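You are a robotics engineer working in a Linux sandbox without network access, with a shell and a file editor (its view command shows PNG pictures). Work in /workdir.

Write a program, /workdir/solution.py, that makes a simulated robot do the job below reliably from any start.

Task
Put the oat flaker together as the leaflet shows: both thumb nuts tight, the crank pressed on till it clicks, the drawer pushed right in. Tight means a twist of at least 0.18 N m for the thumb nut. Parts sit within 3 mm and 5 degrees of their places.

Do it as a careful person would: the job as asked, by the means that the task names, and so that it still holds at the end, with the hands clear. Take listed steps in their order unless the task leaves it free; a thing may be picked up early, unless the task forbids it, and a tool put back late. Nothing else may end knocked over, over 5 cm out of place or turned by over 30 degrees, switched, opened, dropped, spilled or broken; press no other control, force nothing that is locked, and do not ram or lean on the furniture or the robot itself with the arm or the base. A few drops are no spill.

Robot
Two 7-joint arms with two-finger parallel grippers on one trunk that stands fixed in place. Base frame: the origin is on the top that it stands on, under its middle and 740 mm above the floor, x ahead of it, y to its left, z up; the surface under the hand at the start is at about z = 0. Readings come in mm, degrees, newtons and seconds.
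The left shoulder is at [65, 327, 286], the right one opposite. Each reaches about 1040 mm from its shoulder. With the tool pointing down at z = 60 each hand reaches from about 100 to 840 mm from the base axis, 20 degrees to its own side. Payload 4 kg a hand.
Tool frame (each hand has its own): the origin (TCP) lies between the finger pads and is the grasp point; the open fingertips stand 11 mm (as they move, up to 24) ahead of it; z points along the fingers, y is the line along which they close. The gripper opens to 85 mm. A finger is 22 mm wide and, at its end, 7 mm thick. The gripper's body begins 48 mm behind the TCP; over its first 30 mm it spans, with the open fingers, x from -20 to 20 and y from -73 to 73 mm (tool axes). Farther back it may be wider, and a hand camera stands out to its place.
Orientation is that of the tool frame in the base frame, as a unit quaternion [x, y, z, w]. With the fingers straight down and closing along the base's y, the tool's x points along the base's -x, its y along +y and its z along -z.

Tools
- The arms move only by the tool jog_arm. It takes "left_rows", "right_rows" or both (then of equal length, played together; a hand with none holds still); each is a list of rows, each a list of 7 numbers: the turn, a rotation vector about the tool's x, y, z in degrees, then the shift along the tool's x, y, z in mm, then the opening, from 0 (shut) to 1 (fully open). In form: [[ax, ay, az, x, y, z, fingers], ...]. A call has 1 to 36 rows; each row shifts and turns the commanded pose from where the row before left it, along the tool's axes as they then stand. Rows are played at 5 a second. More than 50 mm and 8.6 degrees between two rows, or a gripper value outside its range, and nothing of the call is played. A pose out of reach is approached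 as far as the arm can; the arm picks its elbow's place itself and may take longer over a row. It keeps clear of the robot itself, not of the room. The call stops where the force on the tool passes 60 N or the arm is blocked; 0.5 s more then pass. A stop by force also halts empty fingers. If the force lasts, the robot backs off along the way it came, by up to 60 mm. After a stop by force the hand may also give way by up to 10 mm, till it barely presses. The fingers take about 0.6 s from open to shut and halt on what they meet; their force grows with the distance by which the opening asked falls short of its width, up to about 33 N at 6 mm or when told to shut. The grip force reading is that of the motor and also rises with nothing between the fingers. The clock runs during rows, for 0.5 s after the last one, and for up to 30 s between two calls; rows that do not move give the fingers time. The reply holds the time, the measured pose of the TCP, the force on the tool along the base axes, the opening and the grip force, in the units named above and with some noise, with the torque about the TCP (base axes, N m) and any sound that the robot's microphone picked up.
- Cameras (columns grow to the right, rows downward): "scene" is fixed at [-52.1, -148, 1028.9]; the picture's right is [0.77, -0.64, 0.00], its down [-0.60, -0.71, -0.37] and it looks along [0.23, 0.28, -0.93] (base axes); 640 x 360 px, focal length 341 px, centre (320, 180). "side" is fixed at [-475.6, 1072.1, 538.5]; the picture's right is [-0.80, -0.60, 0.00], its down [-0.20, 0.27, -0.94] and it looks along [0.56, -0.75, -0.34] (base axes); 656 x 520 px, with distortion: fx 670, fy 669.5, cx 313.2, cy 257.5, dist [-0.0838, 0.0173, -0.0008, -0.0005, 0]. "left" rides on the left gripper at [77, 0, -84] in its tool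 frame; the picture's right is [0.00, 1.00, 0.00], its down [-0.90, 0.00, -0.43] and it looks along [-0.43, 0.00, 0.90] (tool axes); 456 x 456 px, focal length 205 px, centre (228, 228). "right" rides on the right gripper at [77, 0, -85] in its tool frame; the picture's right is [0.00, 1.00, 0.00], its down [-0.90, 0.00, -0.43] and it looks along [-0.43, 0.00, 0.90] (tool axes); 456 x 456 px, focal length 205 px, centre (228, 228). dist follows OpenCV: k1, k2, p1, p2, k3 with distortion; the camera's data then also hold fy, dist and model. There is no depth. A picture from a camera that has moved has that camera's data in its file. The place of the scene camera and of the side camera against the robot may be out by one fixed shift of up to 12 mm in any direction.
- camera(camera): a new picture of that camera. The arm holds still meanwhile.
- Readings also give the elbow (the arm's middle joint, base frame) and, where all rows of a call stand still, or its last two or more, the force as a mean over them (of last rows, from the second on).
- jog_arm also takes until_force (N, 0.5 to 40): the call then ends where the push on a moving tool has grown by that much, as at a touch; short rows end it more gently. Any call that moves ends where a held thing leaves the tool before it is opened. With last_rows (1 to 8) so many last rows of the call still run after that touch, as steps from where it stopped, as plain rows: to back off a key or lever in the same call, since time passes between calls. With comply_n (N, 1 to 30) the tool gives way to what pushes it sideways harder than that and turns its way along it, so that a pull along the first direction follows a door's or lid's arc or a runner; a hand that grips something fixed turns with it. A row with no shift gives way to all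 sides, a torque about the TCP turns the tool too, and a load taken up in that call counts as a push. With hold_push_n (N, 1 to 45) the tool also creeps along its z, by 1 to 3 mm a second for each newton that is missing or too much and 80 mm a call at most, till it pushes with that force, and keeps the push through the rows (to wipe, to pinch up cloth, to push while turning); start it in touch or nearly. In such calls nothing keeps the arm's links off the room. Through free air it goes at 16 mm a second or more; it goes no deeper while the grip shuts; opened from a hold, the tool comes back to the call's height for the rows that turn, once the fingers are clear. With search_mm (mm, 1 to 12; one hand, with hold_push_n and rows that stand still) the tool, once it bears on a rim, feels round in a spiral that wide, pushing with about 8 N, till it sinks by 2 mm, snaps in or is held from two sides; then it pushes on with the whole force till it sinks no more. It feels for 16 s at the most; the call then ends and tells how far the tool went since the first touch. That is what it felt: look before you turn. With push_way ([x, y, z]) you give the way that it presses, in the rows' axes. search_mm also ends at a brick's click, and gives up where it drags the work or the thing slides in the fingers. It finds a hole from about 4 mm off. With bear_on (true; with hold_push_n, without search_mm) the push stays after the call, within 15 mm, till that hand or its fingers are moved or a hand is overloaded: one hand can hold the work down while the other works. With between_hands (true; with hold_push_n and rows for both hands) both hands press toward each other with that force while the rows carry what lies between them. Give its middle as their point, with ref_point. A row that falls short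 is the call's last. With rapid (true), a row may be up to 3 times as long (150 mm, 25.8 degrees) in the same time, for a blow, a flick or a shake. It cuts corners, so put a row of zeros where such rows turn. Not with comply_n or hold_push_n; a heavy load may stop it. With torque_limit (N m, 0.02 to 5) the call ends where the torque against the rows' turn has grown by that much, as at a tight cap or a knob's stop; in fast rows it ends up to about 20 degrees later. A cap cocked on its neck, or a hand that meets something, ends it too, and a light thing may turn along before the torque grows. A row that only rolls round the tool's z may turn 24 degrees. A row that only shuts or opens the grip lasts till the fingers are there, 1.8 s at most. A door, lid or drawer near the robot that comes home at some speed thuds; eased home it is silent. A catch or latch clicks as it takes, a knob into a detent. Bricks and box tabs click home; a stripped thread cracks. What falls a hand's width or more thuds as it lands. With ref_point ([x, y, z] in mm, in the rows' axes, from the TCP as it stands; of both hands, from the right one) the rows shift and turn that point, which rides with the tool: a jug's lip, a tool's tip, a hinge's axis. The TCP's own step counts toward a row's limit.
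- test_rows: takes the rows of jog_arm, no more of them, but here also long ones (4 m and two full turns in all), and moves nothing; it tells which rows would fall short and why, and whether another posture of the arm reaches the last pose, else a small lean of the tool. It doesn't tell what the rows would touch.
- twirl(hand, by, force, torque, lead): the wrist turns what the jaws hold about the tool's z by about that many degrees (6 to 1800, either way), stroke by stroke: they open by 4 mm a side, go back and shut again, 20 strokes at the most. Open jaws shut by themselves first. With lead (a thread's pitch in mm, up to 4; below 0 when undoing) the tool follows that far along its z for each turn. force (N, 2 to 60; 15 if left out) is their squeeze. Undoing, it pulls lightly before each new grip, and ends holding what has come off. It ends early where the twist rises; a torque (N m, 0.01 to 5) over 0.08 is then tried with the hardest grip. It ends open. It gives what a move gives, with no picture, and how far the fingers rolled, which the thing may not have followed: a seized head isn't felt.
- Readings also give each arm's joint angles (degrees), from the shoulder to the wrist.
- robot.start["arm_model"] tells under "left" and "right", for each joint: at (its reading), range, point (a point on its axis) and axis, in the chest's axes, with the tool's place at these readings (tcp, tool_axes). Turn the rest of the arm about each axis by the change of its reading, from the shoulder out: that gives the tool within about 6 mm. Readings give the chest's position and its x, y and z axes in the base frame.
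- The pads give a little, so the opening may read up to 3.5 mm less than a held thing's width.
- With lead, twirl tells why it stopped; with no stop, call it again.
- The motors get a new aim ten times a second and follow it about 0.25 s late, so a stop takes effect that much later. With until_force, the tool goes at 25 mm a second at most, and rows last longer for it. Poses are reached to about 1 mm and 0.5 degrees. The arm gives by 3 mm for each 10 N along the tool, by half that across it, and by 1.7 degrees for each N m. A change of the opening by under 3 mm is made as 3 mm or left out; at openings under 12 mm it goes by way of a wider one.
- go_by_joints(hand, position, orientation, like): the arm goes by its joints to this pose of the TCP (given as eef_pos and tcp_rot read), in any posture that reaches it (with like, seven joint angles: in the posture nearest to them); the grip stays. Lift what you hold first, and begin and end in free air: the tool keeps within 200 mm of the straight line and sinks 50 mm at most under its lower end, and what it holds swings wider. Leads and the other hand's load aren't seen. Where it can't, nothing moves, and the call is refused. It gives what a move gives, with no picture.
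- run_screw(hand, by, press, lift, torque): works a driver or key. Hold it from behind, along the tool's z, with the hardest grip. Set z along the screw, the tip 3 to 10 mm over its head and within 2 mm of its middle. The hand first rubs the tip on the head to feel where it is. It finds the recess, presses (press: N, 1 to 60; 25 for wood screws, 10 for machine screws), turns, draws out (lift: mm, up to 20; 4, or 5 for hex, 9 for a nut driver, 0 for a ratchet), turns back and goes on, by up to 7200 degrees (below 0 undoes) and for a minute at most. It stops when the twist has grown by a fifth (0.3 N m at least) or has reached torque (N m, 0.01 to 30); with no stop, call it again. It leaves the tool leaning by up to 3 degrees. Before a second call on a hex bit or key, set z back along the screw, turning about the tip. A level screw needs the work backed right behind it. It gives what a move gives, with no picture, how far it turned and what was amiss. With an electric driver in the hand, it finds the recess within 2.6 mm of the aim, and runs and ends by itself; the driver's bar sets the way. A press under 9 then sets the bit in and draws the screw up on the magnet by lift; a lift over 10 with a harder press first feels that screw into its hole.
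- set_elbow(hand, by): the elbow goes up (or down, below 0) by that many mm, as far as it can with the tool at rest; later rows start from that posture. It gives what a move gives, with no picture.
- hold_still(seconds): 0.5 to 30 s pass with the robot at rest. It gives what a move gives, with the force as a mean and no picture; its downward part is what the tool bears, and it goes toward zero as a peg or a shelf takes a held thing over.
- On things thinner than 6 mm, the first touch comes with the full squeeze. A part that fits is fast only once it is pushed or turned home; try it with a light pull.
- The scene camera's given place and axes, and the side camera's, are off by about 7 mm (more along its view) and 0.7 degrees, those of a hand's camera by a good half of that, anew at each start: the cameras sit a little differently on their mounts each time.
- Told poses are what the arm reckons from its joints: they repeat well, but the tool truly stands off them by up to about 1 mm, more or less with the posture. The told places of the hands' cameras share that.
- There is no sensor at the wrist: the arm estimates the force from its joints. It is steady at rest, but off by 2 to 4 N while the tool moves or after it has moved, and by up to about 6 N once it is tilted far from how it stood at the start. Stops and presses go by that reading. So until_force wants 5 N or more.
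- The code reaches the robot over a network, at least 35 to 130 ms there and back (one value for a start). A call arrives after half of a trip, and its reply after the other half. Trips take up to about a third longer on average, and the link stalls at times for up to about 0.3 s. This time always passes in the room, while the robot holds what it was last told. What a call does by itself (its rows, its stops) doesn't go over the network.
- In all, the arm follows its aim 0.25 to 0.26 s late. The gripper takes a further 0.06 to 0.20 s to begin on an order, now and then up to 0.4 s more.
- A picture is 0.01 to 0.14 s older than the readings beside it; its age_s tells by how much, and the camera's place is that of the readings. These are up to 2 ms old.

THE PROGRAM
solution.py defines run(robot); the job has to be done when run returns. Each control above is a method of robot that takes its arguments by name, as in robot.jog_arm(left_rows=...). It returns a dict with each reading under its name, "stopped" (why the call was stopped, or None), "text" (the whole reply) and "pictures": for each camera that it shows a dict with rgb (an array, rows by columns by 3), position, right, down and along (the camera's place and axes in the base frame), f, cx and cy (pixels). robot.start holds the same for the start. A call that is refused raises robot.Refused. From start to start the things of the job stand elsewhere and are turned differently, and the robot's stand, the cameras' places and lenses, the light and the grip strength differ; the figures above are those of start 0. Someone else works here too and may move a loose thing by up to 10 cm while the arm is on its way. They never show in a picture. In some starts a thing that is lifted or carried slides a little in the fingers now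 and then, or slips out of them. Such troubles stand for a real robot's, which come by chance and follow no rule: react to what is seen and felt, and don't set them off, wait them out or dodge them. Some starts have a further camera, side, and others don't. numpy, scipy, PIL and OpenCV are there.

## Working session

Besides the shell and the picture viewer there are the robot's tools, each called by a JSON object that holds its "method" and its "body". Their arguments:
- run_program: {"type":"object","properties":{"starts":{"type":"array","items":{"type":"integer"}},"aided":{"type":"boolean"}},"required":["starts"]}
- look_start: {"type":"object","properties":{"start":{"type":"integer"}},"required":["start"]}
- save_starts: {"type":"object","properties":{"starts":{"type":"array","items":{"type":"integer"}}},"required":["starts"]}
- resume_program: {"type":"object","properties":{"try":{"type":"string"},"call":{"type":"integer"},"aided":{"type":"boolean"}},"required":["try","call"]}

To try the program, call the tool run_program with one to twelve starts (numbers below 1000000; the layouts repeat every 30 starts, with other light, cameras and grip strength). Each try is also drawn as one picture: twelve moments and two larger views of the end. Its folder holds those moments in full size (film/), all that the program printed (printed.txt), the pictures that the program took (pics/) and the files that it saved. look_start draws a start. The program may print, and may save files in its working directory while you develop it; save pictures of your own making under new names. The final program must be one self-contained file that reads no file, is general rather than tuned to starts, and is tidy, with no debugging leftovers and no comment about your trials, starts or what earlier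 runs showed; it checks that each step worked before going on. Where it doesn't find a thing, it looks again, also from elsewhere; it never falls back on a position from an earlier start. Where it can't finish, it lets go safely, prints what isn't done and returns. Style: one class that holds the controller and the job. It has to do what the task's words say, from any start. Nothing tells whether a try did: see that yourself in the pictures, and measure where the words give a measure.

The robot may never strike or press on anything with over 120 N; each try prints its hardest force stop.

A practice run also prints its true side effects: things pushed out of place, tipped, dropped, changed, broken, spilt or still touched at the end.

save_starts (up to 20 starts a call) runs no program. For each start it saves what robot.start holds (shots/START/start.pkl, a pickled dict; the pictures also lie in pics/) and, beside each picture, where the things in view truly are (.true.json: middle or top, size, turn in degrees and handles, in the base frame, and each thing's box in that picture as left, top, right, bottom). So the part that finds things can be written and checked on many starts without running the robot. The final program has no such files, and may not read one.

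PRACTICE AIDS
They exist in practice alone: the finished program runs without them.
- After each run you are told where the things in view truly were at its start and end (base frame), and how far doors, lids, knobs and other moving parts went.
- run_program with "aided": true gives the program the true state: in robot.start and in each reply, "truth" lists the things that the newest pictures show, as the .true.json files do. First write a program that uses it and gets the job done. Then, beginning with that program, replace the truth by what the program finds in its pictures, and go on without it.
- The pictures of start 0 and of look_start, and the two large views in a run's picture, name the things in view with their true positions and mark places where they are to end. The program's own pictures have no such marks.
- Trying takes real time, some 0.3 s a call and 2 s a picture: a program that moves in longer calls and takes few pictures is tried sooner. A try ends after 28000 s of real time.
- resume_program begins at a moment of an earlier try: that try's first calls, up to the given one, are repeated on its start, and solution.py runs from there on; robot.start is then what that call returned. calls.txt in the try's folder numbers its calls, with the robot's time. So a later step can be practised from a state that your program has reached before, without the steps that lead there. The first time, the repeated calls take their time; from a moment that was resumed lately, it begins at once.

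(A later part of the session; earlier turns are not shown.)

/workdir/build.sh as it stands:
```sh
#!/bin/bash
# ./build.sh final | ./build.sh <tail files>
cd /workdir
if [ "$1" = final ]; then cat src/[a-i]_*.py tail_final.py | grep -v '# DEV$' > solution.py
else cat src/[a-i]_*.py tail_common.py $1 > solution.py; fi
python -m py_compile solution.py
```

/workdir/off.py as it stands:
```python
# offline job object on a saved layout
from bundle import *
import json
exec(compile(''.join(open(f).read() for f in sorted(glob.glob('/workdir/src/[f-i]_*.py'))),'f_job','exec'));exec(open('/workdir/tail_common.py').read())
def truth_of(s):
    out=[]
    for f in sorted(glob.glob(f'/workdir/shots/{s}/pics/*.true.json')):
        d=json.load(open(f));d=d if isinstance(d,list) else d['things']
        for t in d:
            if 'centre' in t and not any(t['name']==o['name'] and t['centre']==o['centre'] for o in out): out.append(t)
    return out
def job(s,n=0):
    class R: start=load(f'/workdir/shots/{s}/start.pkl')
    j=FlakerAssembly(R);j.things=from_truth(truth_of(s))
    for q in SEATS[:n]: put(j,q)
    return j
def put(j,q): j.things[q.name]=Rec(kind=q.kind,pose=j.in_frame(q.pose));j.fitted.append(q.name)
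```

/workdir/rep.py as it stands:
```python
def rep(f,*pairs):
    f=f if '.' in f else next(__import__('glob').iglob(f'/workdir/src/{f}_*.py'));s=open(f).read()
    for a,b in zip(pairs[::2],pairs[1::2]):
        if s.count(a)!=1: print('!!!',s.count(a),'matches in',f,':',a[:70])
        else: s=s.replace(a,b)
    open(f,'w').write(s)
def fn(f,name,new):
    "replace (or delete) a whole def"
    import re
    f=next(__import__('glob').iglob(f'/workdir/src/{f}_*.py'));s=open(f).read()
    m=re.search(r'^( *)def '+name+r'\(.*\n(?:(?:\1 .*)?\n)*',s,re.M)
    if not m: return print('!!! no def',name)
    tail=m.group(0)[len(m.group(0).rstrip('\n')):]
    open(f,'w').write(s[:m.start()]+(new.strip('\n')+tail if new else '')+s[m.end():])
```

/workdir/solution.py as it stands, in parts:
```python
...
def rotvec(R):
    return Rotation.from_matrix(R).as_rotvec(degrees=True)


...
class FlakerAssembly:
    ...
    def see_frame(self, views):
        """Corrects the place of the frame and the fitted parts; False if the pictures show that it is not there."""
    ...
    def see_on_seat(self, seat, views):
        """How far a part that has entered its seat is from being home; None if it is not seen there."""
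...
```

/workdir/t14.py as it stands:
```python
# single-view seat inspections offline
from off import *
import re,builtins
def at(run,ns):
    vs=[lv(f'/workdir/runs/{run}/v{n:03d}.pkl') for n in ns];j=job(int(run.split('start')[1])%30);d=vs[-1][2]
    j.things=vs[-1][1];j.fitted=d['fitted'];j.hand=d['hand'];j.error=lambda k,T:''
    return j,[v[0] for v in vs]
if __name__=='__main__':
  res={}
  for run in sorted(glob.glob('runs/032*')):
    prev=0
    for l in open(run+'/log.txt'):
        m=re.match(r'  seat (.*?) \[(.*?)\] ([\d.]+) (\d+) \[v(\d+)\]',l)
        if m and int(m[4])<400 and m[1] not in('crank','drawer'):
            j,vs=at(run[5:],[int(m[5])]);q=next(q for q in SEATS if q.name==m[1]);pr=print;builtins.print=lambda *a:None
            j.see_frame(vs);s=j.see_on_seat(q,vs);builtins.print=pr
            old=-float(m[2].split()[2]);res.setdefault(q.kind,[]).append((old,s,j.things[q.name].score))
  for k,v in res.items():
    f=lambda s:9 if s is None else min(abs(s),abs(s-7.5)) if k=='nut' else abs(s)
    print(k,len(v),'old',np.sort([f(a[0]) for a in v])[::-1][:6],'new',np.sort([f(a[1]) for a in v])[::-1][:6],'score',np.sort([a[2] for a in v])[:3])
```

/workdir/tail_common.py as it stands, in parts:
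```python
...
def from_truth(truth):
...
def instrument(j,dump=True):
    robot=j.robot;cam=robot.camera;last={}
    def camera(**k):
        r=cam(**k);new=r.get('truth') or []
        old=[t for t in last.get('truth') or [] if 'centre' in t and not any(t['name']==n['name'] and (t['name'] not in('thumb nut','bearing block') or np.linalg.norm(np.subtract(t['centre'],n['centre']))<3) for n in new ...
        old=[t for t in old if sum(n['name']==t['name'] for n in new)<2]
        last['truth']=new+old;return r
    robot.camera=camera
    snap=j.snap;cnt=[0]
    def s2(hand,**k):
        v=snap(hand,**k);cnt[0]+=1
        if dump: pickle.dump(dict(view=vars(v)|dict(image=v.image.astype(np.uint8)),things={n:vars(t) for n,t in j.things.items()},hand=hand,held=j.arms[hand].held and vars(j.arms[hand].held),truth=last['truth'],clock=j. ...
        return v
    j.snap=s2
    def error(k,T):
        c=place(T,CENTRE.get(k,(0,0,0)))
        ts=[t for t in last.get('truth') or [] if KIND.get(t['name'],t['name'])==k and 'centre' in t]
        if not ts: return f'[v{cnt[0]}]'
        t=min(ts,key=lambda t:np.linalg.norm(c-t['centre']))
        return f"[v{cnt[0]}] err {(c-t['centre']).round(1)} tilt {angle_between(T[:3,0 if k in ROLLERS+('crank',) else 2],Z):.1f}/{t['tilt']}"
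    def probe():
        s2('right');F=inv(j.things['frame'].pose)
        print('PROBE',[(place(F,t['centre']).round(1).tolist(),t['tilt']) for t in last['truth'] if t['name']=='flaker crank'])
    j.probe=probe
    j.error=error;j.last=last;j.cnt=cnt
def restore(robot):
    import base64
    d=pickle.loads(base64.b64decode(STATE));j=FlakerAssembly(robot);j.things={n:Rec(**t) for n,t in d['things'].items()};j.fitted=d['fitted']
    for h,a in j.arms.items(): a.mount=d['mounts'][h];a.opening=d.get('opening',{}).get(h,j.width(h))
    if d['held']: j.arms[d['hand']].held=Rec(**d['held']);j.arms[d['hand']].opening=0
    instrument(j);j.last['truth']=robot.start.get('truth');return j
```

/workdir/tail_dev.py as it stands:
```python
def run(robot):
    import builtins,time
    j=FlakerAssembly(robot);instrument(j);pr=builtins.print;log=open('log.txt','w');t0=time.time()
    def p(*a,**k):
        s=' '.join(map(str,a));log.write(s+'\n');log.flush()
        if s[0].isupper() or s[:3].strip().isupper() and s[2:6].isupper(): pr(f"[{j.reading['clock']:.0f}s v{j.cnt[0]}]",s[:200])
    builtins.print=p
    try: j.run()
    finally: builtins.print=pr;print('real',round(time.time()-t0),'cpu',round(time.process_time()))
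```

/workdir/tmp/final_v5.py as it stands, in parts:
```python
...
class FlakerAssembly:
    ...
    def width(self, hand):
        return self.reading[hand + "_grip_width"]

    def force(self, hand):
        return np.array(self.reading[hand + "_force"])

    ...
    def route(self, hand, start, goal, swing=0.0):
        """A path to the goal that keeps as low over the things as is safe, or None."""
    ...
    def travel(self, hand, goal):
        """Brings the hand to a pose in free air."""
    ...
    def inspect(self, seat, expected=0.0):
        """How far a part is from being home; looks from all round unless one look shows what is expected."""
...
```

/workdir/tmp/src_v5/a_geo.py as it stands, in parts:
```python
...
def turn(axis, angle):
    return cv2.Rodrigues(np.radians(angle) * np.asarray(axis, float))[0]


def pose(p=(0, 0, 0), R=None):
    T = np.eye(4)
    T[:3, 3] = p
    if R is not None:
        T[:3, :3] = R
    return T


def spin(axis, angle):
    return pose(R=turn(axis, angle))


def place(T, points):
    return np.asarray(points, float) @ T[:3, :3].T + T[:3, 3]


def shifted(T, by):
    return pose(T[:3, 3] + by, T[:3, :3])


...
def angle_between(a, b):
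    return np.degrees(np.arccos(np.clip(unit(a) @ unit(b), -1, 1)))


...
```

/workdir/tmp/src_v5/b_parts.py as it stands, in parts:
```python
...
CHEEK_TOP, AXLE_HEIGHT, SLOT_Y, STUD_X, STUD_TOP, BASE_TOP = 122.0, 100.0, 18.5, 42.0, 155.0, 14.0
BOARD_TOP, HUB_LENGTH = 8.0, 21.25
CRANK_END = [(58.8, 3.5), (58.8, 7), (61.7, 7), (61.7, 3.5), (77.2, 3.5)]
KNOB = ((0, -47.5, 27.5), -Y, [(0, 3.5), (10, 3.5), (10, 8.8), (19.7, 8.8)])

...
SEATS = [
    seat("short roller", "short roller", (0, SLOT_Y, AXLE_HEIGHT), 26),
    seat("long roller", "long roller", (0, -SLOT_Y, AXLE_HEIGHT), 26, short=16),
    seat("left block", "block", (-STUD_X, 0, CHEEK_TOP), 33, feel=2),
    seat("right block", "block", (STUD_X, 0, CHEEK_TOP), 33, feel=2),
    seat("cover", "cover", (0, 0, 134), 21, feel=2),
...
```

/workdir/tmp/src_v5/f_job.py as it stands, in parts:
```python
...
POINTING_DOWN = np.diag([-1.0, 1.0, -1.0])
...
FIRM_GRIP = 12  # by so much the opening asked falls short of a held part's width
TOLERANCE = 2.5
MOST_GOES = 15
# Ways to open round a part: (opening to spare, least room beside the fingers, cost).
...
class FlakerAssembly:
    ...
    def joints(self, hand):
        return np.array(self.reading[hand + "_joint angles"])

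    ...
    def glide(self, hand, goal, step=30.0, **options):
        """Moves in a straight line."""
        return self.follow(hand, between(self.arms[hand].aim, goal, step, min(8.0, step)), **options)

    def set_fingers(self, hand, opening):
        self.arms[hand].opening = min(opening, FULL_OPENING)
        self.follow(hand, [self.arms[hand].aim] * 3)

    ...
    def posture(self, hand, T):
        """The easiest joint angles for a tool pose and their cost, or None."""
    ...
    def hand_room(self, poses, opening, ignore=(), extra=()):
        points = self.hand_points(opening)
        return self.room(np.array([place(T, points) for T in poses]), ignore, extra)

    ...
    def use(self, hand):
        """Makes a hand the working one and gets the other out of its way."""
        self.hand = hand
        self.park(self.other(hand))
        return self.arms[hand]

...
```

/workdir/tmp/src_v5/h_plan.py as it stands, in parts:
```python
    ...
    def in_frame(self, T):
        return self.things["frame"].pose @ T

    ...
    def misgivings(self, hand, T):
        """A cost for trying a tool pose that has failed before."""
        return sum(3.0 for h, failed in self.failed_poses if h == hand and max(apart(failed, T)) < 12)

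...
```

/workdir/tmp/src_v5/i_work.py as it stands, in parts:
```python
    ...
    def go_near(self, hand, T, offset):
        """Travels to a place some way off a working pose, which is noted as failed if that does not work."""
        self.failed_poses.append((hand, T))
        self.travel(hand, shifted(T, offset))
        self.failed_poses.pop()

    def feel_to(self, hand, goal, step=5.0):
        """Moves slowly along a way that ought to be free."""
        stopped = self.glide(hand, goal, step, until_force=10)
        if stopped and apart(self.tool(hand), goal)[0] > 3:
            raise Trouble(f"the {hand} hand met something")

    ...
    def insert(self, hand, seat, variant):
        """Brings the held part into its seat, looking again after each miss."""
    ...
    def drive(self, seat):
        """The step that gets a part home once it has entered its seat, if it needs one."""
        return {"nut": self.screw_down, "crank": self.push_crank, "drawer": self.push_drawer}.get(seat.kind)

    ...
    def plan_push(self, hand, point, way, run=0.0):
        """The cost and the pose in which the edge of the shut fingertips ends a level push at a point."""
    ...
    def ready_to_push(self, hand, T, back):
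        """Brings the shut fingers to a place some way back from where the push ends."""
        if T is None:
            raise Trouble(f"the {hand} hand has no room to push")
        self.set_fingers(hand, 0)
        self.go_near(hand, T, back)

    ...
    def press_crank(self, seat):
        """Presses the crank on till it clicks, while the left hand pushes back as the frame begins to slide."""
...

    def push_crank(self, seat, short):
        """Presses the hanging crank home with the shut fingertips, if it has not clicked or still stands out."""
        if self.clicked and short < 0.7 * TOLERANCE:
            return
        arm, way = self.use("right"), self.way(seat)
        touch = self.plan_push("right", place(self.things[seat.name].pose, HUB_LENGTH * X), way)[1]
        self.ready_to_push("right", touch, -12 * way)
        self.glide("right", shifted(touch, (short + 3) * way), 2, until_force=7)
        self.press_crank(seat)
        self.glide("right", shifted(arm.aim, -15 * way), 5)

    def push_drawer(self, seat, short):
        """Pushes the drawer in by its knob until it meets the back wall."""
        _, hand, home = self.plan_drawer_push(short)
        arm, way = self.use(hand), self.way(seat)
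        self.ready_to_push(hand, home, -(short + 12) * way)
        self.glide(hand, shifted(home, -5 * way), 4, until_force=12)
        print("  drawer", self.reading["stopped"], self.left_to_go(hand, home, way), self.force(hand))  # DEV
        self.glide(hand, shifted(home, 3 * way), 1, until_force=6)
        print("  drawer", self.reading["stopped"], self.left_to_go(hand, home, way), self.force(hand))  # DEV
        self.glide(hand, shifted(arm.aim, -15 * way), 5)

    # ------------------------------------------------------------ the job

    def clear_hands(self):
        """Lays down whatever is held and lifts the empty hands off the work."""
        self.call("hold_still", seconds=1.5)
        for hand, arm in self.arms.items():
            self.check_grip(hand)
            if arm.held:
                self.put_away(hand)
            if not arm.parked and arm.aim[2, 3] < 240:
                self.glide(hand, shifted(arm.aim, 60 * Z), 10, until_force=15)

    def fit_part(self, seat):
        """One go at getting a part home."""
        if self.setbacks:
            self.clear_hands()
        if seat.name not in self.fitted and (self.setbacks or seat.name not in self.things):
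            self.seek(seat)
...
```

```bash
cd /workdir && sed -n 70,73p src/b_parts.py; python - <<'E'
from rep import *
rep('i', '"crank": self.push_crank,', '"crank": self.finish_crank,')
fn('i','push_crank','''
    def push_crank(self, seat, short):
        """Presses the hanging crank home with the shut fingertips."""
        arm, way = self.use("right"), self.way(seat)
        touch = self.plan_push("right", place(self.things[seat.name].pose, HUB_LENGTH * X), way)[1]
        self.ready_to_push("right", touch, -12 * way)
        self.glide("right", shifted(touch, (short + 3) * way), 2, until_force=7)
        self.press_crank(seat)
        self.glide("right", shifted(arm.aim, -15 * way), 5)

    def straighten_crank(self, seat):
        """Closes the fingers loosely round the crank's handle, so that it comes to hang straight down."""
        options = []
        for lean, yaw in itertools.product((10, 25, 40), (0, 180)):
            T = self.in_frame(seat.pose) @ pose(CRANK_HANDLE, turn(Y, lean) @ turn(Z, yaw) @ POINTING_DOWN)
            descent = [shifted(T, height * Z) for height in (0, 20, 50)]
            plans = [self.posture("right", tool) for tool in descent]
            if all(plans) and not self.misgivings("right", T) and self.hand_room(descent, 2 * HANDLE_WIDTH) > 2:
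                options.append((plans[0].cost + abs(plans[0].joints - self.joints("right")).max() / 150, T))
        if not options:
            return
        T = min(options, key=lambda option: option[0])[1]
        self.use("right")
        self.set_fingers("right", 2 * HANDLE_WIDTH)
        self.go_near("right", T, 50 * Z)
        self.failed_poses.append(("right", T))
        self.feel_to("right", T)
        for opening in (HANDLE_WIDTH, 2 * HANDLE_WIDTH):
            self.set_fingers("right", opening)
        self.feel_to("right", shifted(T, 50 * Z))

    def finish_crank(self, seat, short):
        """Presses the crank once more if it has not clicked or still stands out, and sees that it hangs straight."""
        if not self.clicked or short > 0.7 * TOLERANCE:
            self.push_crank(seat, short)
        print("  SWING", angle_between(self.things[seat.name].pose[:3, 2], Z))  # DEV
        if angle_between(self.things[seat.name].pose[:3, 2], Z) > MOST_SWING:
            self.straighten_crank(seat)
''')
rep('b', "BOARD_TOP, HUB_LENGTH = 8.0, 21.25\n", "BOARD_TOP, HUB_LENGTH = 8.0, 21.25\nCRANK_HANDLE, HANDLE_WIDTH = (50, 0, -55), 22.0\n")
rep('f', "TOLERANCE = 2.5\n", "TOLERANCE, MOST_SWING = 2.5, 2.0\n")
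E
cat > tmp/z15.py <<'E'
import sys;sys.path.insert(0,'/workdir')
from off import *
moved={20:(257,278,-59),22:(276,78,-62),23:(254,65,-106),27:(261,220,-83)}
for s in range(30):
    j=job(s)
    if s in moved: x,y,a=moved[s];j.things['frame'].pose=pose((x,y,0),turn(Z,a))@pose((0,20,0))
    for q in SEATS[:9]: put(j,q)
    seat=SEATS[8];j.things['crank'].pose=j.things['crank'].pose@spin(X,-5);o=[]
    for lean, yaw in itertools.product((10, 25, 40), (0, 180)):
        T = j.in_frame(seat.pose) @ pose(CRANK_HANDLE, turn(Y, lean) @ turn(Z, yaw) @ POINTING_DOWN)
        d=[shifted(T,h*Z) for h in (0,20,50)];p=[j.posture('right',t) for t in d]
        o.append(f"{lean}/{yaw}: {p[0].cost if all(p) else np.nan:.1f} r{j.hand_room(d,44,('crank',)):.0f}/{j.hand_room(d,44):.0f}")
    print(s,' | '.join(o))
E
python tmp/z15.py
```

```text
    "crank": shape([box((17.25, HUB_LENGTH), (-6.1, 6.1), (-65.7, 0))],
                   [((0, 0, 0), X, [(0, 10.85), (HUB_LENGTH, 10.85)]),
                    ((0, 0, -60), X, [(21.6, 7), (28.3, 10.95), (60, 10.95), (64.65, 7)])],
                   holes=[((0, 0, 0), X, 4.3)], step=1.5),
0 10/0: 0.0 r-4/-4 | 10/180: 0.1 r19/3 | 25/0: 0.3 r-1/-1 | 25/180: 0.6 r18/4 | 40/0: 0.5 r19/3 | 40/180: 1.2 r19/3
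1 10/0: 1.5 r-4/-4 | 10/180: 1.6 r19/3 | 25/0: nan r-1/-1 | 25/180: nan r18/4 | 40/0: nan r19/3 | 40/180: nan r19/3
2 10/0: 0.0 r-4/-4 | 10/180: 0.2 r19/3 | 25/0: 0.4 r-1/-1 | 25/180: 0.7 r18/4 | 40/0: nan r19/3 | 40/180: nan r19/3
3 10/0: 0.0 r-4/-4 | 10/180: 0.0 r19/3 | 25/0: 0.4 r-1/-1 | 25/180: 0.4 r18/4 | 40/0: 0.7 r19/3 | 40/180: 0.7 r19/3
4 10/0: 0.1 r-4/-4 | 10/180: 0.1 r19/3 | 25/0: 1.1 r-1/-1 | 25/180: 1.4 r18/4 | 40/0: nan r19/3 | 40/180: nan r19/3
5 10/0: 0.0 r-4/-4 | 10/180: 0.0 r19/3 | 25/0: 1.9 r-1/-1 | 25/180: 2.4 r18/4 | 40/0: nan r19/3 | 40/180: nan r19/3
6 10/0: 0.0 r-4/-4 | 10/180: 0.2 r19/3 | 25/0: 0.4 r-1/-1 | 25/180: 0.7 r18/4 | 40/0: nan r19/3 | 40/180: nan r19/3
7 10/0: 0.1 r-4/-4 | 10/180: 0.1 r19/3 | 25/0: 0.6 r-1/-1 | 25/180: 0.6 r18/4 | 40/0: 1.2 r19/3 | 40/180: 1.6 r19/3
8 10/0: 0.0 r-4/-4 | 10/180: 0.0 r19/3 | 25/0: 0.4 r-1/-1 | 25/180: 0.4 r18/4 | 40/0: 0.7 r19/3 | 40/180: 0.6 r19/3
9 10/0: 0.0 r-4/-4 | 10/180: 0.1 r19/3 | 25/0: 1.1 r-1/-1 | 25/180: 1.5 r18/4 | 40/0: nan r19/3 | 40/180: nan r19/3
10 10/0: 0.1 r-4/-4 | 10/180: 0.1 r19/3 | 25/0: 2.3 r-1/-1 | 25/180: 2.8 r18/4 | 40/0: nan r19/3 | 40/180: nan r19/3
11 10/0: 0.0 r-4/-4 | 10/180: 0.0 r19/3 | 25/0: 0.6 r-1/-1 | 25/180: 0.6 r18/4 | 40/0: 0.3 r19/3 | 40/180: 1.0 r19/3
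12 10/0: 0.0 r-4/-4 | 10/180: 0.0 r19/3 | 25/0: 0.4 r-1/-1 | 25/180: 0.8 r18/4 | 40/0: nan r19/3 | 40/180: nan r19/3
13 10/0: 0.0 r-4/-4 | 10/180: 0.0 r19/3 | 25/0: 0.4 r-1/-1 | 25/180: 0.4 r18/4 | 40/0: 0.6 r19/3 | 40/180: 0.8 r19/3
14 10/0: 0.0 r-4/-4 | 10/180: 0.3 r19/3 | 25/0: nan r-1/-1 | 25/180: nan r18/4 | 40/0: nan r19/3 | 40/180: nan r19/3
15 10/0: 0.0 r-4/-4 | 10/180: 0.0 r19/3 | 25/0: 0.7 r-1/-1 | 25/180: 0.7 r18/4 | 40/0: 0.4 r19/3 | 40/180: 1.1 r19/3
16 10/0: 0.0 r-4/-4 | 10/180: 0.0 r19/3 | 25/0: 0.6 r-1/-1 | 25/180: 0.9 r18/4 | 40/0: nan r19/3 | 40/180: nan r19/3
17 10/0: 0.0 r-4/-4 | 10/180: 0.0 r19/3 | 25/0: 0.4 r-1/-1 | 25/180: 0.4 r18/4 | 40/0: 0.6 r19/3 | 40/180: 0.7 r19/3
18 10/0: 0.1 r-4/-4 | 10/180: 0.1 r19/3 | 25/0: 1.8 r-1/-1 | 25/180: 2.0 r18/4 | 40/0: nan r19/3 | 40/180: nan r19/3
19 10/0: 0.1 r-4/-4 | 10/180: 0.1 r19/3 | 25/0: 1.6 r-1/-1 | 25/180: 1.7 r18/4 | 40/0: nan r19/3 | 40/180: nan r19/3
20 10/0: 0.0 r-4/-4 | 10/180: 0.0 r19/3 | 25/0: 0.1 r-1/-1 | 25/180: 0.1 r18/4 | 40/0: 0.3 r19/3 | 40/180: 0.3 r19/3
21 10/0: 0.0 r-4/-4 | 10/180: 0.0 r19/3 | 25/0: 0.3 r-1/-1 | 25/180: 0.3 r18/4 | 40/0: 0.6 r19/3 | 40/180: 0.8 r19/3
22 10/0: 0.0 r-4/-4 | 10/180: 0.0 r19/3 | 25/0: 0.2 r-1/-1 | 25/180: 0.2 r18/4 | 40/0: 0.7 r19/3 | 40/180: 0.3 r19/3
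23 10/0: 0.7 r-4/-4 | 10/180: 0.7 r19/3 | 25/0: nan r-1/-1 | 25/180: nan r18/4 | 40/0: nan r19/3 | 40/180: nan r19/3
24 10/0: 0.0 r-4/-4 | 10/180: 0.0 r19/3 | 25/0: 0.4 r-1/-1 | 25/180: 0.7 r18/4 | 40/0: 0.7 r19/3 | 40/180: 1.4 r19/3
25 10/0: 0.0 r-4/-4 | 10/180: 0.0 r19/3 | 25/0: 0.2 r-1/-1 | 25/180: 0.2 r18/4 | 40/0: 0.6 r19/3 | 40/180: 0.8 r19/3
26 10/0: 0.0 r-4/-4 | 10/180: 0.1 r19/3 | 25/0: 0.1 r-1/-1 | 25/180: 0.3 r18/4 | 40/0: 1.6 r19/3 | 40/180: 2.4 r19/3
27 10/0: 0.0 r-4/-4 | 10/180: 0.0 r19/3 | 25/0: 0.3 r-1/-1 | 25/180: 0.3 r18/4 | 40/0: 0.3 r19/3 | 40/180: 1.0 r19/3
28 10/0: 0.1 r-4/-4 | 10/180: 0.1 r19/3 | 25/0: 2.2 r-1/-1 | 25/180: 2.6 r18/4 | 40/0: nan r19/3 | 40/180: nan r19/3
29 10/0: 0.0 r-4/-4 | 10/180: 0.0 r19/3 | 25/0: 0.3 r-1/-1 | 25/180: 0.7 r18/4 | 40/0: 1.7 r19/3 | 40/180: 2.4 r19/3
```

```bash
cd /workdir && python - <<'E'
from rep import *
fn('i','straighten_crank','''
    def straighten_crank(self, seat):
        """Closes the fingers loosely round the crank's handle, so that it comes to hang straight down."""
        T = self.in_frame(seat.pose) @ pose(CRANK_HANDLE, turn(Y, 10) @ turn(Z, 180) @ POINTING_DOWN)
        above, wide = shifted(T, 50 * Z), HANDLE_WIDTH + 36
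        if self.misgivings("right", T) > 3 or not self.posture("right", T) or self.hand_room([T, above], wide) < 2:
            return
        self.failed_poses.append(("right", T))
        self.use("right")
        self.set_fingers("right", wide)
        self.travel("right", above)
        self.feel_to("right", T)
        for opening in (HANDLE_WIDTH, wide):
            self.set_fingers("right", opening)
            print("  handle", self.width("right"), self.reading["right_grasp_force"], self.force("right"))  # DEV
        self.feel_to("right", above)
        self.failed_poses.pop()
''')
fn('i','finish_crank','''
    def finish_crank(self, seat, short):
        """Presses the crank once more if it has not clicked or still stands out, and sees that it hangs straight."""
        if not self.clicked or short > 0.7 * TOLERANCE:
            self.push_crank(seat, short)
        for _ in range(2):
            print("  SWING", round(angle_between(self.things[seat.name].pose[:3, 2], Z), 1), self.crank_truth())  # DEV
            if angle_between(self.things[seat.name].pose[:3, 2], Z) > MOST_SWING:
                self.straighten_crank(seat)
                self.inspect(seat)
''')
rep('/workdir/tail_common.py', "    j.probe=probe\n", """    j.probe=probe
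    def crank_truth():
        t={t['name']:t for t in last.get('truth') or []}
        if 'flaker crank' not in t: return ''
        F=inv(from_truth([t['oat flaker frame']])['frame'].pose)
        return (place(F,t['flaker crank']['centre'])-(94.5,-18.5,70)).round(1).tolist(),t['flaker crank']['tilt']
    j.crank_truth=crank_truth
""")
E
cat > tmp/force3.py <<'E'
_fc=FlakerAssembly.finish_crank
def _f(self,seat,short):
    print("  SWING before", round(angle_between(self.things[seat.name].pose[:3, 2], Z), 1), self.crank_truth())
    if self.clicked: self.straighten_crank(seat);short=self.inspect(seat)
    _fc(self,seat,short)
FlakerAssembly.finish_crank=_f
_w=FlakerAssembly.withdraw
def _w2(self):
    print("  SWING end",self.crank_truth());_w(self)
FlakerAssembly.withdraw=_w2
E
./build.sh 'tmp/force3.py tail_dev.py'
cat > tmp/z16.py <<'E'
import sys;sys.path.insert(0,'/workdir')
from off import *
j=job(3)
for q in SEATS[:9]: put(j,q)
for n in ('use','set_fingers','travel','feel_to'): setattr(j,n,lambda *a,n=n:print(n,a[-1] if np.ndim(a[-1])<2 else a[-1][:3,3]))
j.things['crank'].pose=j.things['crank'].pose@spin(X,-9);j.straighten_crank(SEATS[8])
T=j.in_frame(SEATS[8].pose) @ pose(CRANK_HANDLE, turn(Y, 10) @ turn(Z, 180) @ POINTING_DOWN)
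j.width=lambda h:58
print(len(j.route('right',j.arms['right'].aim,shifted(T,50*Z))),j.hand_room([T,shifted(T,50*Z)],58),j.hand_room([T],22,('crank',)))
E
python tmp/z16.py
```

```text
use right
set_fingers 58.0
travel [324.75 -14.24  95.  ]
feel_to [324.75 -14.24  45.  ]
set_fingers 22.0
  handle 85.2 0.0 [0. 0. 0.]
set_fingers 58.0
  handle 85.2 0.0 [0. 0. 0.]
feel_to [324.75 -14.24  95.  ]
15 5.921112 18.643997
```

{"method": "run_program", "body": {"starts": [301,304,314,320,323], "aided": true}}

```text
start 301: the program ran to its end; ended at 1400 s after 586 calls; force stops 0; side effects: none; picture: runs/051_start301/film.png
truly, at the start (base frame, mm): oat flaker frame middle [263.0, 30.0, 78.0], turned -101.0 degrees; short roller middle [291.0, 328.0, 28.0], turned -6.0 degrees; long roller middle [230.0, 320.0, 28.0], turned -6.0 degrees; bearing block middle [173.0, 217.0, 23.0], turned -96.0 degrees; bearing block middle [378.0, 171.0, 15.0], turned -149.0 degrees; roller cover middle [169.0, 331.0, 21.0], turned -96.0 degrees; oat hopper middle [217.0, -121.0, 39.0], turned -94.0 degrees; oat drawer middle [169.0, -414.0, 31.0], turned 175.0 degrees; thumb nut middle [174.0, -304.0, 17.0], turned -95.0 degrees; thumb nut middle [234.0, -310.0, 17.0], turned -95.0 degrees; flaker crank middle [270.0, -426.0, 19.0], turned -100.0 degrees; oat flaker leaflet middle [526.0, 158.0, 133.0], turned -92.0 degrees; roller board middle [228.0, 290.0, 16.0], turned -96.0 degrees; hopper board middle [227.0, -384.0, 9.0], turned -95.0 degrees
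truly, at the end (base frame, mm): oat flaker frame middle [264.0, 34.0, 78.0], turned -110.0 degrees; short roller middle [301.0, 22.0, 100.0], turned -20.0 degrees; long roller middle [261.0, 21.0, 100.0], turned 160.0 degrees; bearing block middle [297.0, 67.0, 119.0], turned -110.0 degrees; bearing block middle [269.0, -13.0, 119.0], turned -110.0 degrees; roller cover middle [284.0, 27.0, 137.0], turned -110.0 degrees; oat hopper middle [283.0, 27.0, 171.0], turned -119.0 degrees; oat drawer middle [271.0, 31.0, 37.0], turned -110.0 degrees; thumb nut middle [269.0, -13.0, 148.0], turned -132.0 degrees; thumb nut middle [297.0, 66.0, 148.0], turned -107.0 degrees; flaker crank middle [234.0, -55.0, 70.0], turned -20.0 degrees; hopper board middle [227.0, -384.0, 9.0], turned -95.0 degrees
truly, parts that move: arepa press lid turns from 0 (shut) to 110 (open) degrees: 110 at the start, 110 to 110 on the way, 110 at the end
[1039s v85] Setback with the hopper: the hopper is not where it was
[1180s v105]   SWING before 0.1 ([-0.6, 0.7, 0.0], 90)
[1206s v109]   SWING 0.7 ([-0.6, 0.7, 0.0], 90)
[1206s v109]   SWING 0.7 ([-0.6, 0.7, 0.0], 90)
[1382s v129] The oat flaker is assembled.
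[1382s v129]   SWING end ([-0.6, 0.7, 0.0], 90)
real 3422 cpu 105

start 304: the program ran to its end; ended at 1585 s after 702 calls; force stops 0; side effects: none; picture: runs/051_start304/film.png
truly, at the start (base frame, mm): oat flaker frame middle [307.0, 77.0, 78.0], turned -96.0 degrees; short roller middle [387.0, 359.0, 28.0], turned -3.0 degrees; long roller middle [327.0, 348.0, 28.0], turned -3.0 degrees; bearing block middle [244.0, 277.0, 23.0], turned 90.0 degrees; bearing block middle [462.0, 375.0, 15.0], turned 9.0 degrees; roller cover middle [266.0, 356.0, 21.0], turned -93.0 degrees; oat hopper middle [519.0, -60.0, 39.0], turned -66.0 degrees; oat drawer middle [211.0, -362.0, 31.0], turned 177.0 degrees; thumb nut middle [213.0, -252.0, 17.0], turned -93.0 degrees; thumb nut middle [272.0, -255.0, 17.0], turned -93.0 degrees; flaker crank middle [312.0, -371.0, 19.0], turned -99.0 degrees; oat flaker leaflet middle [602.0, 210.0, 133.0], turned -94.0 degrees; roller board middle [325.0, 318.0, 16.0], turned -93.0 degrees; hopper board middle [268.0, -330.0, 9.0], turned -93.0 degrees
truly, at the end (base frame, mm): oat flaker frame middle [307.0, 77.0, 78.0], turned -96.0 degrees; short roller middle [346.0, 74.0, 100.0], turned -6.0 degrees; long roller middle [308.0, 64.0, 100.0], turned 174.0 degrees; bearing block middle [331.0, 117.0, 119.0], turned 84.0 degrees; bearing block middle [323.0, 34.0, 119.0], turned -96.0 degrees; roller cover middle [327.0, 76.0, 137.0], turned -96.0 degrees; oat hopper middle [326.0, 75.0, 171.0], turned -38.0 degrees; oat drawer middle [315.0, 77.0, 37.0], turned -96.0 degrees; thumb nut middle [323.0, 33.0, 148.0], turned -164.0 degrees; thumb nut middle [332.0, 117.0, 148.0], turned 6.0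 degrees; flaker crank middle [298.0, -16.0, 70.0], turned -6.0 degrees; dish cloth middle [196.0, 842.0, 162.0], its own corners [[123.0, 916.0, 161.0], [123.0, 912.0, 163.0], [274.0, 904.0, 162.0], [273.0, 905.0, 161.0]], 52% lying open; arepa press middle [438.0, 857.0, 180.0], turned -93.0 degrees; arepa press lid middle [607.0, 847.0, 330.0], turned to 110.0 degrees (shut 0.0, open 110.0)
truly, parts that move: arepa press lid turns from 0 (shut) to 110 (open) degrees: 110 at the start, 110 to 110 on the way, 110 at the end
[357s v49] Setback with the right block: the right block slipped out of the fingers
[401s v55] Setback with the right block: the right block slipped out of the fingers
[446s v61] Setback with the right block: the right block is not where it was
[889s v91] Setback with the right nut: the right nut slipped out of the fingers
[1269s v115]   SWING before 1.5 ([-1.1, -0.7, 0.0], 90)
[1293s v119]   SWING 2.7 ([-1.1, -0.7, 0.0], 90)
[1324s v123]   SWING 2.2 ([-1.1, -0.7, 0.0], 90)
[1410s v133] Setback with the drawer: the drawer slipped out of the fingers
[1569s v150] The oat flaker is assembled.
[1569s v150]   SWING end ([-1.1, -0.7, 0.0], 90)
real 3872 cpu 143

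start 314: the program ran to its end; ended at 1277 s after 535 calls; force stops 0; side effects: none; picture: runs/051_start314/film.png
truly, at the start (base frame, mm): oat flaker frame middle [287.0, 85.0, 78.0], turned -109.0 degrees; short roller middle [375.0, 354.0, 28.0], turned -3.0 degrees; long roller middle [315.0, 343.0, 28.0], turned -3.0 degrees; bearing block middle [263.0, 236.0, 23.0], turned -93.0 degrees; bearing block middle [468.0, 336.0, 15.0], turned 175.0 degrees; roller cover middle [254.0, 350.0, 21.0], turned -93.0 degrees; oat hopper middle [424.0, -356.0, 39.0], turned -63.0 degrees; oat drawer middle [207.0, -369.0, 31.0], turned 177.0 degrees; thumb nut middle [207.0, -259.0, 17.0], turned -93.0 degrees; thumb nut middle [267.0, -262.0, 17.0], turned -93.0 degrees; flaker crank middle [308.0, -377.0, 19.0], turned -98.0 degrees; oat flaker leaflet middle [604.0, 210.0, 133.0], turned -93.0 degrees; roller board middle [314.0, 312.0, 16.0], turned -93.0 degrees; hopper board middle [264.0, -337.0, 9.0], turned -93.0 degrees
truly, at the end (base frame, mm): oat flaker frame middle [287.0, 85.0, 78.0], turned -109.0 degrees; short roller middle [324.0, 74.0, 100.0], turned -18.0 degrees; long roller middle [284.0, 73.0, 100.0], turned 161.0 degrees; bearing block middle [319.0, 119.0, 119.0], turned -108.0 degrees; bearing block middle [292.0, 40.0, 119.0], turned 71.0 degrees; roller cover middle [306.0, 79.0, 137.0], turned -109.0 degrees; oat hopper middle [305.0, 79.0, 171.0], turned 105.0 degrees; oat drawer middle [294.0, 82.0, 37.0], turned -109.0 degrees; thumb nut middle [292.0, 39.0, 148.0], turned -6.0 degrees; thumb nut middle [319.0, 119.0, 148.0], turned -126.0 degrees; flaker crank middle [258.0, -4.0, 70.0], turned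 -19.0 degrees; dish cloth middle [179.0, 835.0, 162.0], its own corners [[105.0, 908.0, 161.0], [106.0, 905.0, 163.0], [256.0, 897.0, 162.0], [256.0, 899.0, 161.0]], 52% lying open; arepa press middle [420.0, 852.0, 180.0], turned -93.0 degrees; arepa press lid middle [590.0, 845.0, 330.0], turned to 110.0 degrees (shut 0.0, open 110.0)
truly, parts that move: arepa press lid turns from 0 (shut) to 110 (open) degrees: 110 at the start, 110 to 110 on the way, 110 at the end
[915s v75] Setback with the hopper: the fingers missed the hopper
[1052s v92]   SWING before 0.4 ([-0.9, 0.1, 0.0], 90)
[1077s v96]   SWING 0.4 ([-0.9, 0.1, 0.0], 90)
[1077s v96]   SWING 0.4 ([-0.9, 0.1, 0.0], 90)
[1261s v116] The oat flaker is assembled.
[1261s v116]   SWING end ([-0.9, 0.1, 0.0], 90)
real 3232 cpu 97

start 320: the program ran to its end; ended at 1573 s after 673 calls; force stops 0; side effects: none; picture: runs/051_start320/film.png
truly, at the start (base frame, mm): oat flaker frame middle [247.0, 284.0, 78.0], turned -73.0 degrees; short roller middle [276.0, 566.0, 28.0], turned 5.0 degrees; long roller middle [218.0, 546.0, 28.0], turned 5.0 degrees; bearing block middle [106.0, 482.0, 15.0], turned -171.0 degrees; bearing block middle [315.0, 458.0, 23.0], turned 32.0 degrees; roller cover middle [156.0, 545.0, 21.0], turned -85.0 degrees; oat hopper middle [7.0, -123.0, 39.0], turned -157.0 degrees; oat drawer middle [205.0, -173.0, 31.0], turned -175.0 degrees; thumb nut middle [190.0, -64.0, 17.0], turned -85.0 degrees; thumb nut middle [250.0, -59.0, 17.0], turned -85.0 degrees; flaker crank middle [305.0, -168.0, 19.0], turned -91.0 degrees; oat flaker leaflet middle [483.0, 468.0, 133.0], turned -76.0 degrees; roller board middle [221.0, 516.0, 16.0], turned -85.0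 degrees; hopper board middle [256.0, -134.0, 9.0], turned -85.0 degrees
truly, at the end (base frame, mm): oat flaker frame middle [253.0, 282.0, 78.0], turned -54.0 degrees; short roller middle [284.0, 306.0, 100.0], turned 36.0 degrees; long roller middle [262.0, 273.0, 100.0], turned -144.0 degrees; bearing block middle [245.0, 329.0, 119.0], turned 126.0 degrees; bearing block middle [294.0, 260.0, 119.0], turned -54.0 degrees; roller cover middle [269.0, 293.0, 137.0], turned 126.0 degrees; oat hopper middle [270.0, 293.0, 171.0], turned -158.0 degrees; oat drawer middle [260.0, 285.0, 37.0], turned -54.0 degrees; thumb nut middle [294.0, 260.0, 148.0], turned -94.0 degrees; thumb nut middle [245.0, 328.0, 148.0], turned -126.0 degrees; flaker crank middle [308.0, 206.0, 70.0], turned 36.0 degrees; oat flaker leaflet middle [483.0, 468.0, 133.0], turned -76.0 degrees; roller board middle [219.0, 516.0, 16.0], turned -85.0 degrees
[1046s v88] Setback with the hopper: the hopper is not where it was
[1244s v107]   SWING before 5.3 ([-1.3, -2.5, 0.0], 90)
[1294s v111]   SWING 4.4 ([-1.3, -2.5, 0.0], 90)
[1339s v115]   SWING 3.9 ([-0.7, -1.7, 0.0], 90)
[1424s v125] Setback with the drawer: the drawer slipped out of the fingers
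[1563s v142] The oat flaker is assembled.
[1563s v142]   SWING end ([-0.7, -1.7, 0.0], 90)
real 3832 cpu 108

start 323: the program ran to its end; ended at 1494 s after 627 calls; force stops 0; side effects: none; picture: runs/051_start323/film.png
truly, at the start (base frame, mm): oat flaker frame middle [252.0, 59.0, 78.0], turned -98.0 degrees; short roller middle [303.0, 334.0, 28.0], turned 5.0 degrees; long roller middle [245.0, 315.0, 28.0], turned 5.0 degrees; bearing block middle [207.0, 203.0, 23.0], turned -85.0 degrees; bearing block middle [382.0, 39.0, 15.0], turned -170.0 degrees; roller cover middle [183.0, 314.0, 21.0], turned -85.0 degrees; oat hopper middle [508.0, -162.0, 39.0], turned -158.0 degrees; oat drawer middle [230.0, -404.0, 31.0], turned -175.0 degrees; thumb nut middle [216.0, -295.0, 17.0], turned -85.0 degrees; thumb nut middle [275.0, -290.0, 17.0], turned -85.0 degrees; flaker crank middle [331.0, -399.0, 19.0], turned -91.0 degrees; oat flaker leaflet middle [538.0, 221.0, 133.0], turned -87.0 degrees; hopper board middle [282.0, -365.0, 9.0], turned -85.0 degrees
truly, at the end (base frame, mm): oat flaker frame middle [253.0, 62.0, 78.0], turned -107.0 degrees; short roller middle [289.0, 51.0, 100.0], turned -17.0 degrees; long roller middle [250.0, 49.0, 100.0], turned 163.0 degrees; bearing block middle [285.0, 96.0, 119.0], turned -107.0 degrees; bearing block middle [260.0, 15.0, 119.0], turned -106.0 degrees; roller cover middle [272.0, 55.0, 137.0], turned -107.0 degrees; oat hopper middle [271.0, 56.0, 171.0], turned -84.0 degrees; oat drawer middle [260.0, 59.0, 37.0], turned -106.0 degrees; thumb nut middle [260.0, 16.0, 148.0], turned -119.0 degrees; thumb nut middle [284.0, 96.0, 148.0], turned -115.0 degrees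; flaker crank middle [227.0, -28.0, 70.0], turned -17.0 degrees
truly, parts that move: arepa press lid turns from 0 (shut) to 110 (open) degrees: 110 at the start, 110 to 110 on the way, 110 at the end
[1280s v118]   SWING before 0.6 ([-0.8, -0.1, 0.0], 90)
[1305s v122]   SWING 0.8 ([-0.8, -0.1, 0.0], 90)
[1305s v122]   SWING 0.8 ([-0.8, -0.1, 0.0], 90)
[1478s v142] The oat flaker is assembled.
[1478s v142]   SWING end ([-0.8, -0.1, 0.0], 90)
real 3824 cpu 127
```

```bash
cd /workdir && cp tmp/final_v5.py solution.py; for s in 320 304 301; do echo "# $s"; grep -E "  handle|seat crank|SWING" runs/051_start$s/log.txt | cut -c1-140; done; cat > tmp/z17.py <<'E'
import sys;sys.path.insert(0,'/workdir')
from t14 import *
for run,ends in (('051_start320',(107,111,115,119,123)),('051_start304',(115,119,123,127,131))):
    for n in ends:
        j,vs=at(run,range(n-3,n+1));pr=print;builtins.print=lambda *a:None
        j.see_frame(vs);j.see_on_seat(SEATS[8],vs);builtins.print=pr
        T=inv(j.in_frame(SEATS[8].pose))@j.things['crank'].pose;tr=[t for t in lv(f'runs/{run}/v{n:03d}.pkl')[2]['truth'] if t['name'] in('flaker crank','long roller')]
        print(run,n,vs[0].hand,T[:3,3],rotvec(T[:3,:3]),'handle',place(T,(50,0,-60))-(50,0,-60),[(t['centre'],t['yaw'],t['tilt']) for t in tr])
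print(tr)
E
python tmp/z17.py
```

```text
# 320
  seat crank [1.62 0.7  0.66] 0.57 910 [v107] err [-1.8 -1.4 -0.2] tilt 90.2/90
  SWING before 5.3 ([-1.3, -2.5, 0.0], 90)
  handle 21.7 0.8 [-0.8 -0.7  0.3]
  handle 57.7 0.1 [-0.9 -0.7  0.7]
  seat crank [1.63 0.41 0.68] 0.54 903 [v111] err [-1.1 -0.9  0.1] tilt 90.2/90
  SWING 4.4 ([-1.3, -2.5, 0.0], 90)
  handle 21.7 0.1 [0.2 0.  0.2]
  handle 57.7 0.0 [0.1 0.2 0.4]
  seat crank [1.41 0.42 0.61] 0.57 911 [v115] err [-1.8 -0.7 -0.5] tilt 90.2/90
  SWING 3.9 ([-0.7, -1.7, 0.0], 90)
  handle 21.7 0.0 [ 0.5 -0.9  0. ]
  handle 57.7 0.0 [ 0.5 -0.8  0.4]
  seat crank [1.4  0.46 0.77] 0.58 911 [v119] err [-1.7 -1.6 -0.8] tilt 90.1/90
  seat crank [1.61 0.37 0.54] 0.57 906 [v123] err [-1.7 -1.5 -0.1] tilt 90.2/90
  SWING end ([-0.7, -1.7, 0.0], 90)
# 304
  seat crank [ 0.94 -0.29  0.33] 0.75 857 [v115] err [ 0.  -0.2 -0.8] tilt 90.4/90
  SWING before 1.5 ([-1.1, -0.7, 0.0], 90)
  handle 22.5 0.1 [ 2.7 -1.5  2.8]
  handle 58.4 0.1 [ 2.7 -1.3  2.8]
  seat crank [ 1.27 -0.21  0.94] 0.71 888 [v119] err [ 0.3  0.1 -1.4] tilt 90.3/90
  SWING 2.7 ([-1.1, -0.7, 0.0], 90)
  handle 22.5 0.1 [ 1.5 -1.4  3.4]
  handle 58.4 0.1 [ 1.6 -1.4  3.4]
  seat crank [ 1.39 -0.09  0.86] 0.73 894 [v123] err [ 0.   0.1 -1. ] tilt 90.2/90
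  SWING 2.2 ([-1.1, -0.7, 0.0], 90)
  handle 22.5 0.1 [ 1.7 -1.8  3.1]
  handle 58.4 0.2 [ 1.9 -1.9  3.1]
  seat crank [ 1.08 -0.37  0.78] 0.72 862 [v127] err [-0.  -0.1 -1.4] tilt 90.3/90
  seat crank [ 1.42 -0.44  0.16] 0.73 849 [v131] err [ 0.1 -0.1 -0.7] tilt 89.9/90
  SWING end ([-1.1, -0.7, 0.0], 90)
# 301
  seat crank [1.31 0.34 0.83] 0.63 895 [v105] err [-0.4 -0.1 -0.6] tilt 90.0/90
  SWING before 0.1 ([-0.6, 0.7, 0.0], 90)
  handle 22.4 0.0 [-0.5  0.8  1.5]
  handle 58.5 0.1 [-0.5  0.8  1.6]
  seat crank [1.21 0.16 1.23] 0.6 895 [v109] err [-0.4 -0.2 -0.5] tilt 90.0/90
  SWING 0.7 ([-0.6, 0.7, 0.0], 90)
  SWING 0.7 ([-0.6, 0.7, 0.0], 90)
  seat crank [1.08 0.16 1.13] 0.61 898 [v113] err [-0.5 -0.2 -0.6] tilt 90.2/90
  SWING end ([-0.6, 0.7, 0.0], 90)
051_start320 107 left [-1.62 -0.7  -0.66] [-5.09  0.09  0.46] handle [-1.7  -5.63 -0.52] [([262.0, 273.0, 100.0], -144.0, 90), ([307.0, 206.0, 70.0], 36.0, 90)]
051_start320 111 left [-1.63 -0.41 -0.68] [-4.14  0.26  0.62] handle [-1.89 -4.21 -0.77] [([262.0, 273.0, 100.0], -144.0, 90), ([307.0, 206.0, 70.0], 36.0, 90)]
051_start320 115 left [-1.41 -0.42 -0.61] [-3.82  0.23  0.8 ] handle [-1.63 -3.73 -0.7 ] [([262.0, 273.0, 100.0], -144.0, 90), ([308.0, 206.0, 70.0], 36.0, 90)]
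051_start320 119 left [-1.4  -0.46 -0.77] [-3.61  0.03  0.77] handle [-1.4  -3.58 -0.7 ] [([262.0, 273.0, 100.0], -144.0, 90), ([308.0, 207.0, 70.0], 36.0, 90)]
051_start320 123 left [-1.61 -0.37 -0.54] [-3.44  0.18  0.79] handle [-1.78 -3.29 -0.61] [([262.0, 273.0, 100.0], -144.0, 90), ([308.0, 207.0, 70.0], 36.0, 90)]
051_start304 115 right [-0.94  0.29 -0.33] [-1.42  0.54 -0.58] handle [-1.51 -1.71 -0.77] [([308.0, 64.0, 100.0], 174.0, 90), ([298.0, -16.0, 70.0], -6.0, 90)]
051_start304 119 right [-1.27  0.21 -0.94] [-2.69  0.3   1.05] handle [-1.57 -1.7  -1.16] [([308.0, 64.0, 100.0], 174.0, 90), ([298.0, -16.0, 70.0], -6.0, 90)]
051_start304 123 right [-1.39  0.09 -0.86] [-2.28  0.26  0.28] handle [-1.65 -2.06 -1.04] [([308.0, 64.0, 100.0], 174.0, 90), ([298.0, -16.0, 70.0], -6.0, 90)]
051_start304 127 right [-1.08  0.37 -0.78] [-1.7   0.32 -0.41] handle [-1.43 -1.77 -1.02] [([308.0, 64.0, 100.0], 174.0, 90), ([298.0, -16.0, 70.0], -6.0, 90)]
051_start304 131 right [-1.42  0.44 -0.16] [-1.19 -0.08 -0.53] handle [-1.34 -1.27 -0.07] [([308.0, 64.0, 100.0], 174.0, 90), ([298.0, -16.0, 70.0], -6.0, 90)]
[{'name': 'long roller', 'centre': [308.0, 64.0, 100.0], 'size': [36.0, 36.0, 128.0], 'yaw': 174.0, 'tilt': 90, 'foot_top_z': [75.0, 125.0]}, {'name': 'flaker crank', 'centre': [298.0, -16.0, 70.0], 'size': [22.0, 82.0, 66.0], 'yaw': -6.0, 'tilt': 90, 'foot_top_z': [29.0, 111.0]}]
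```

```bash
cd /workdir && python - <<'E'
from rep import *
fn('i','straighten_crank','''
    def straighten_crank(self, seat):
        """Rocks the crank a little, its handle loose between the fingers, and leaves it hanging straight down."""
        T = self.in_frame(seat.pose) @ pose(CRANK_HANDLE, turn(Y, 10) @ turn(Z, 180) @ POINTING_DOWN)
        above, wide = shifted(T, 50 * Z), HANDLE_WIDTH + 36
        if self.misgivings("right", T) > 3 or not self.posture("right", T) or self.hand_room([T, above], wide) < 2:
            return
        self.failed_poses.append(("right", T))
        self.use("right")
        self.set_fingers("right", wide)
        self.travel("right", above)
        self.feel_to("right", T)
        self.set_fingers("right", HANDLE_WIDTH + 1)
        for aside in (10, -10, 0):
            self.feel_to("right", T @ pose(aside * Y), 2.5)
            print("  handle", self.width("right"), self.reading["right_grasp_force"], self.force("right"))  # DEV
        self.set_fingers("right", wide)
        self.feel_to("right", above)
        self.failed_poses.pop()
''')
rep('f', "TOLERANCE, MOST_SWING = 2.5, 2.0\n", "TOLERANCE, MOST_SWING = 2.5, 2.5\n")
E
cat state.py; cat tmp/res.py; python state.py 051_start320 107
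cat > tmp/res2.py <<'E'
def run(robot):
    j=restore(robot);j.hand='left';j.clicked=True
    j.home={q.name for q in SEATS[:8]};j.secured={q.name for q in SEATS[:7]}
    j.finish_crank(SEATS[8],j.inspect(SEATS[8]))
    print('end',angle_between(j.things['crank'].pose[:3,2],Z),j.crank_truth())
E
./build.sh 'tmp/state.py tmp/res2.py'
```

```text
# state.py run view [nfitted] -> tmp/state.py (STATE literal) and prints the call to resume at
import sys,pickle,base64,glob
from dev import *
r=glob.glob(f'runs/{sys.argv[1]}*')[0];k=int(sys.argv[2]);d=pickle.load(open(f'{r}/v{k:03d}.pkl','rb'))
d.pop('view');d.pop('truth')
if 'mounts' not in d: d['mounts']=pickle.load(open(r+'/mounts.pkl','rb'))
if len(sys.argv)>3: d['fitted']=[s.name for s in SEATS[:int(sys.argv[3])]]
L=[l.split() for l in open(r+'/calls.txt') if l[0].isdigit()]
cams=[l for l in L if l[3]=='camera']
c=min(cams,key=lambda l:abs(float(l[1])-d['clock']-.1)) if 'clock' in d else cams[k-1]
n=int(c[0])-1
while [l for l in L if int(l[0])==n][0][3] in('camera','test_rows'): n-=1
open('tmp/state.py','w').write(f'STATE={base64.b64encode(pickle.dumps(d))!r}\n');print('resume',r,'call',n,d['fitted'],d['held'] and d['held']['name'])
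def _prep(self):
    import base64
    d=pickle.loads(base64.b64decode(STATE));j=self;j.things={n:Rec(**t) for n,t in d['things'].items()};j.fitted=d['fitted'];j.hand=d['hand']
    for h,a in j.arms.items(): a.mount=d['mounts'][h];a.opening=d.get('opening',{}).get(h,j.width(h))
    if d['held']: j.arms[d['hand']].held=Rec(**d['held']);j.arms[d['hand']].opening=0
    j.home=set(j.fitted[:len(j.fitted)-UNSEEN]);j.secured=set(j.home) if 'left nut' in j.home else set()
    for t in j.things.values(): j.usual_scores[t.kind]=0.6
    j.colours={'nut':np.array([0.39,-0.93,4.14]),'block':np.array([0.13,-0.15,5.1])}
FlakerAssembly.prepare=_prep
_fp=FlakerAssembly.fit_part
def _f(self,seat):
    if seat.name==STOP: raise SystemExit
    return _fp(self,seat)
FlakerAssembly.fit_part=_f
resume runs/051_start320 call 491 ['short roller', 'long roller', 'left block', 'right block', 'cover', 'left nut', 'right nut', 'hopper', 'crank'] None
```

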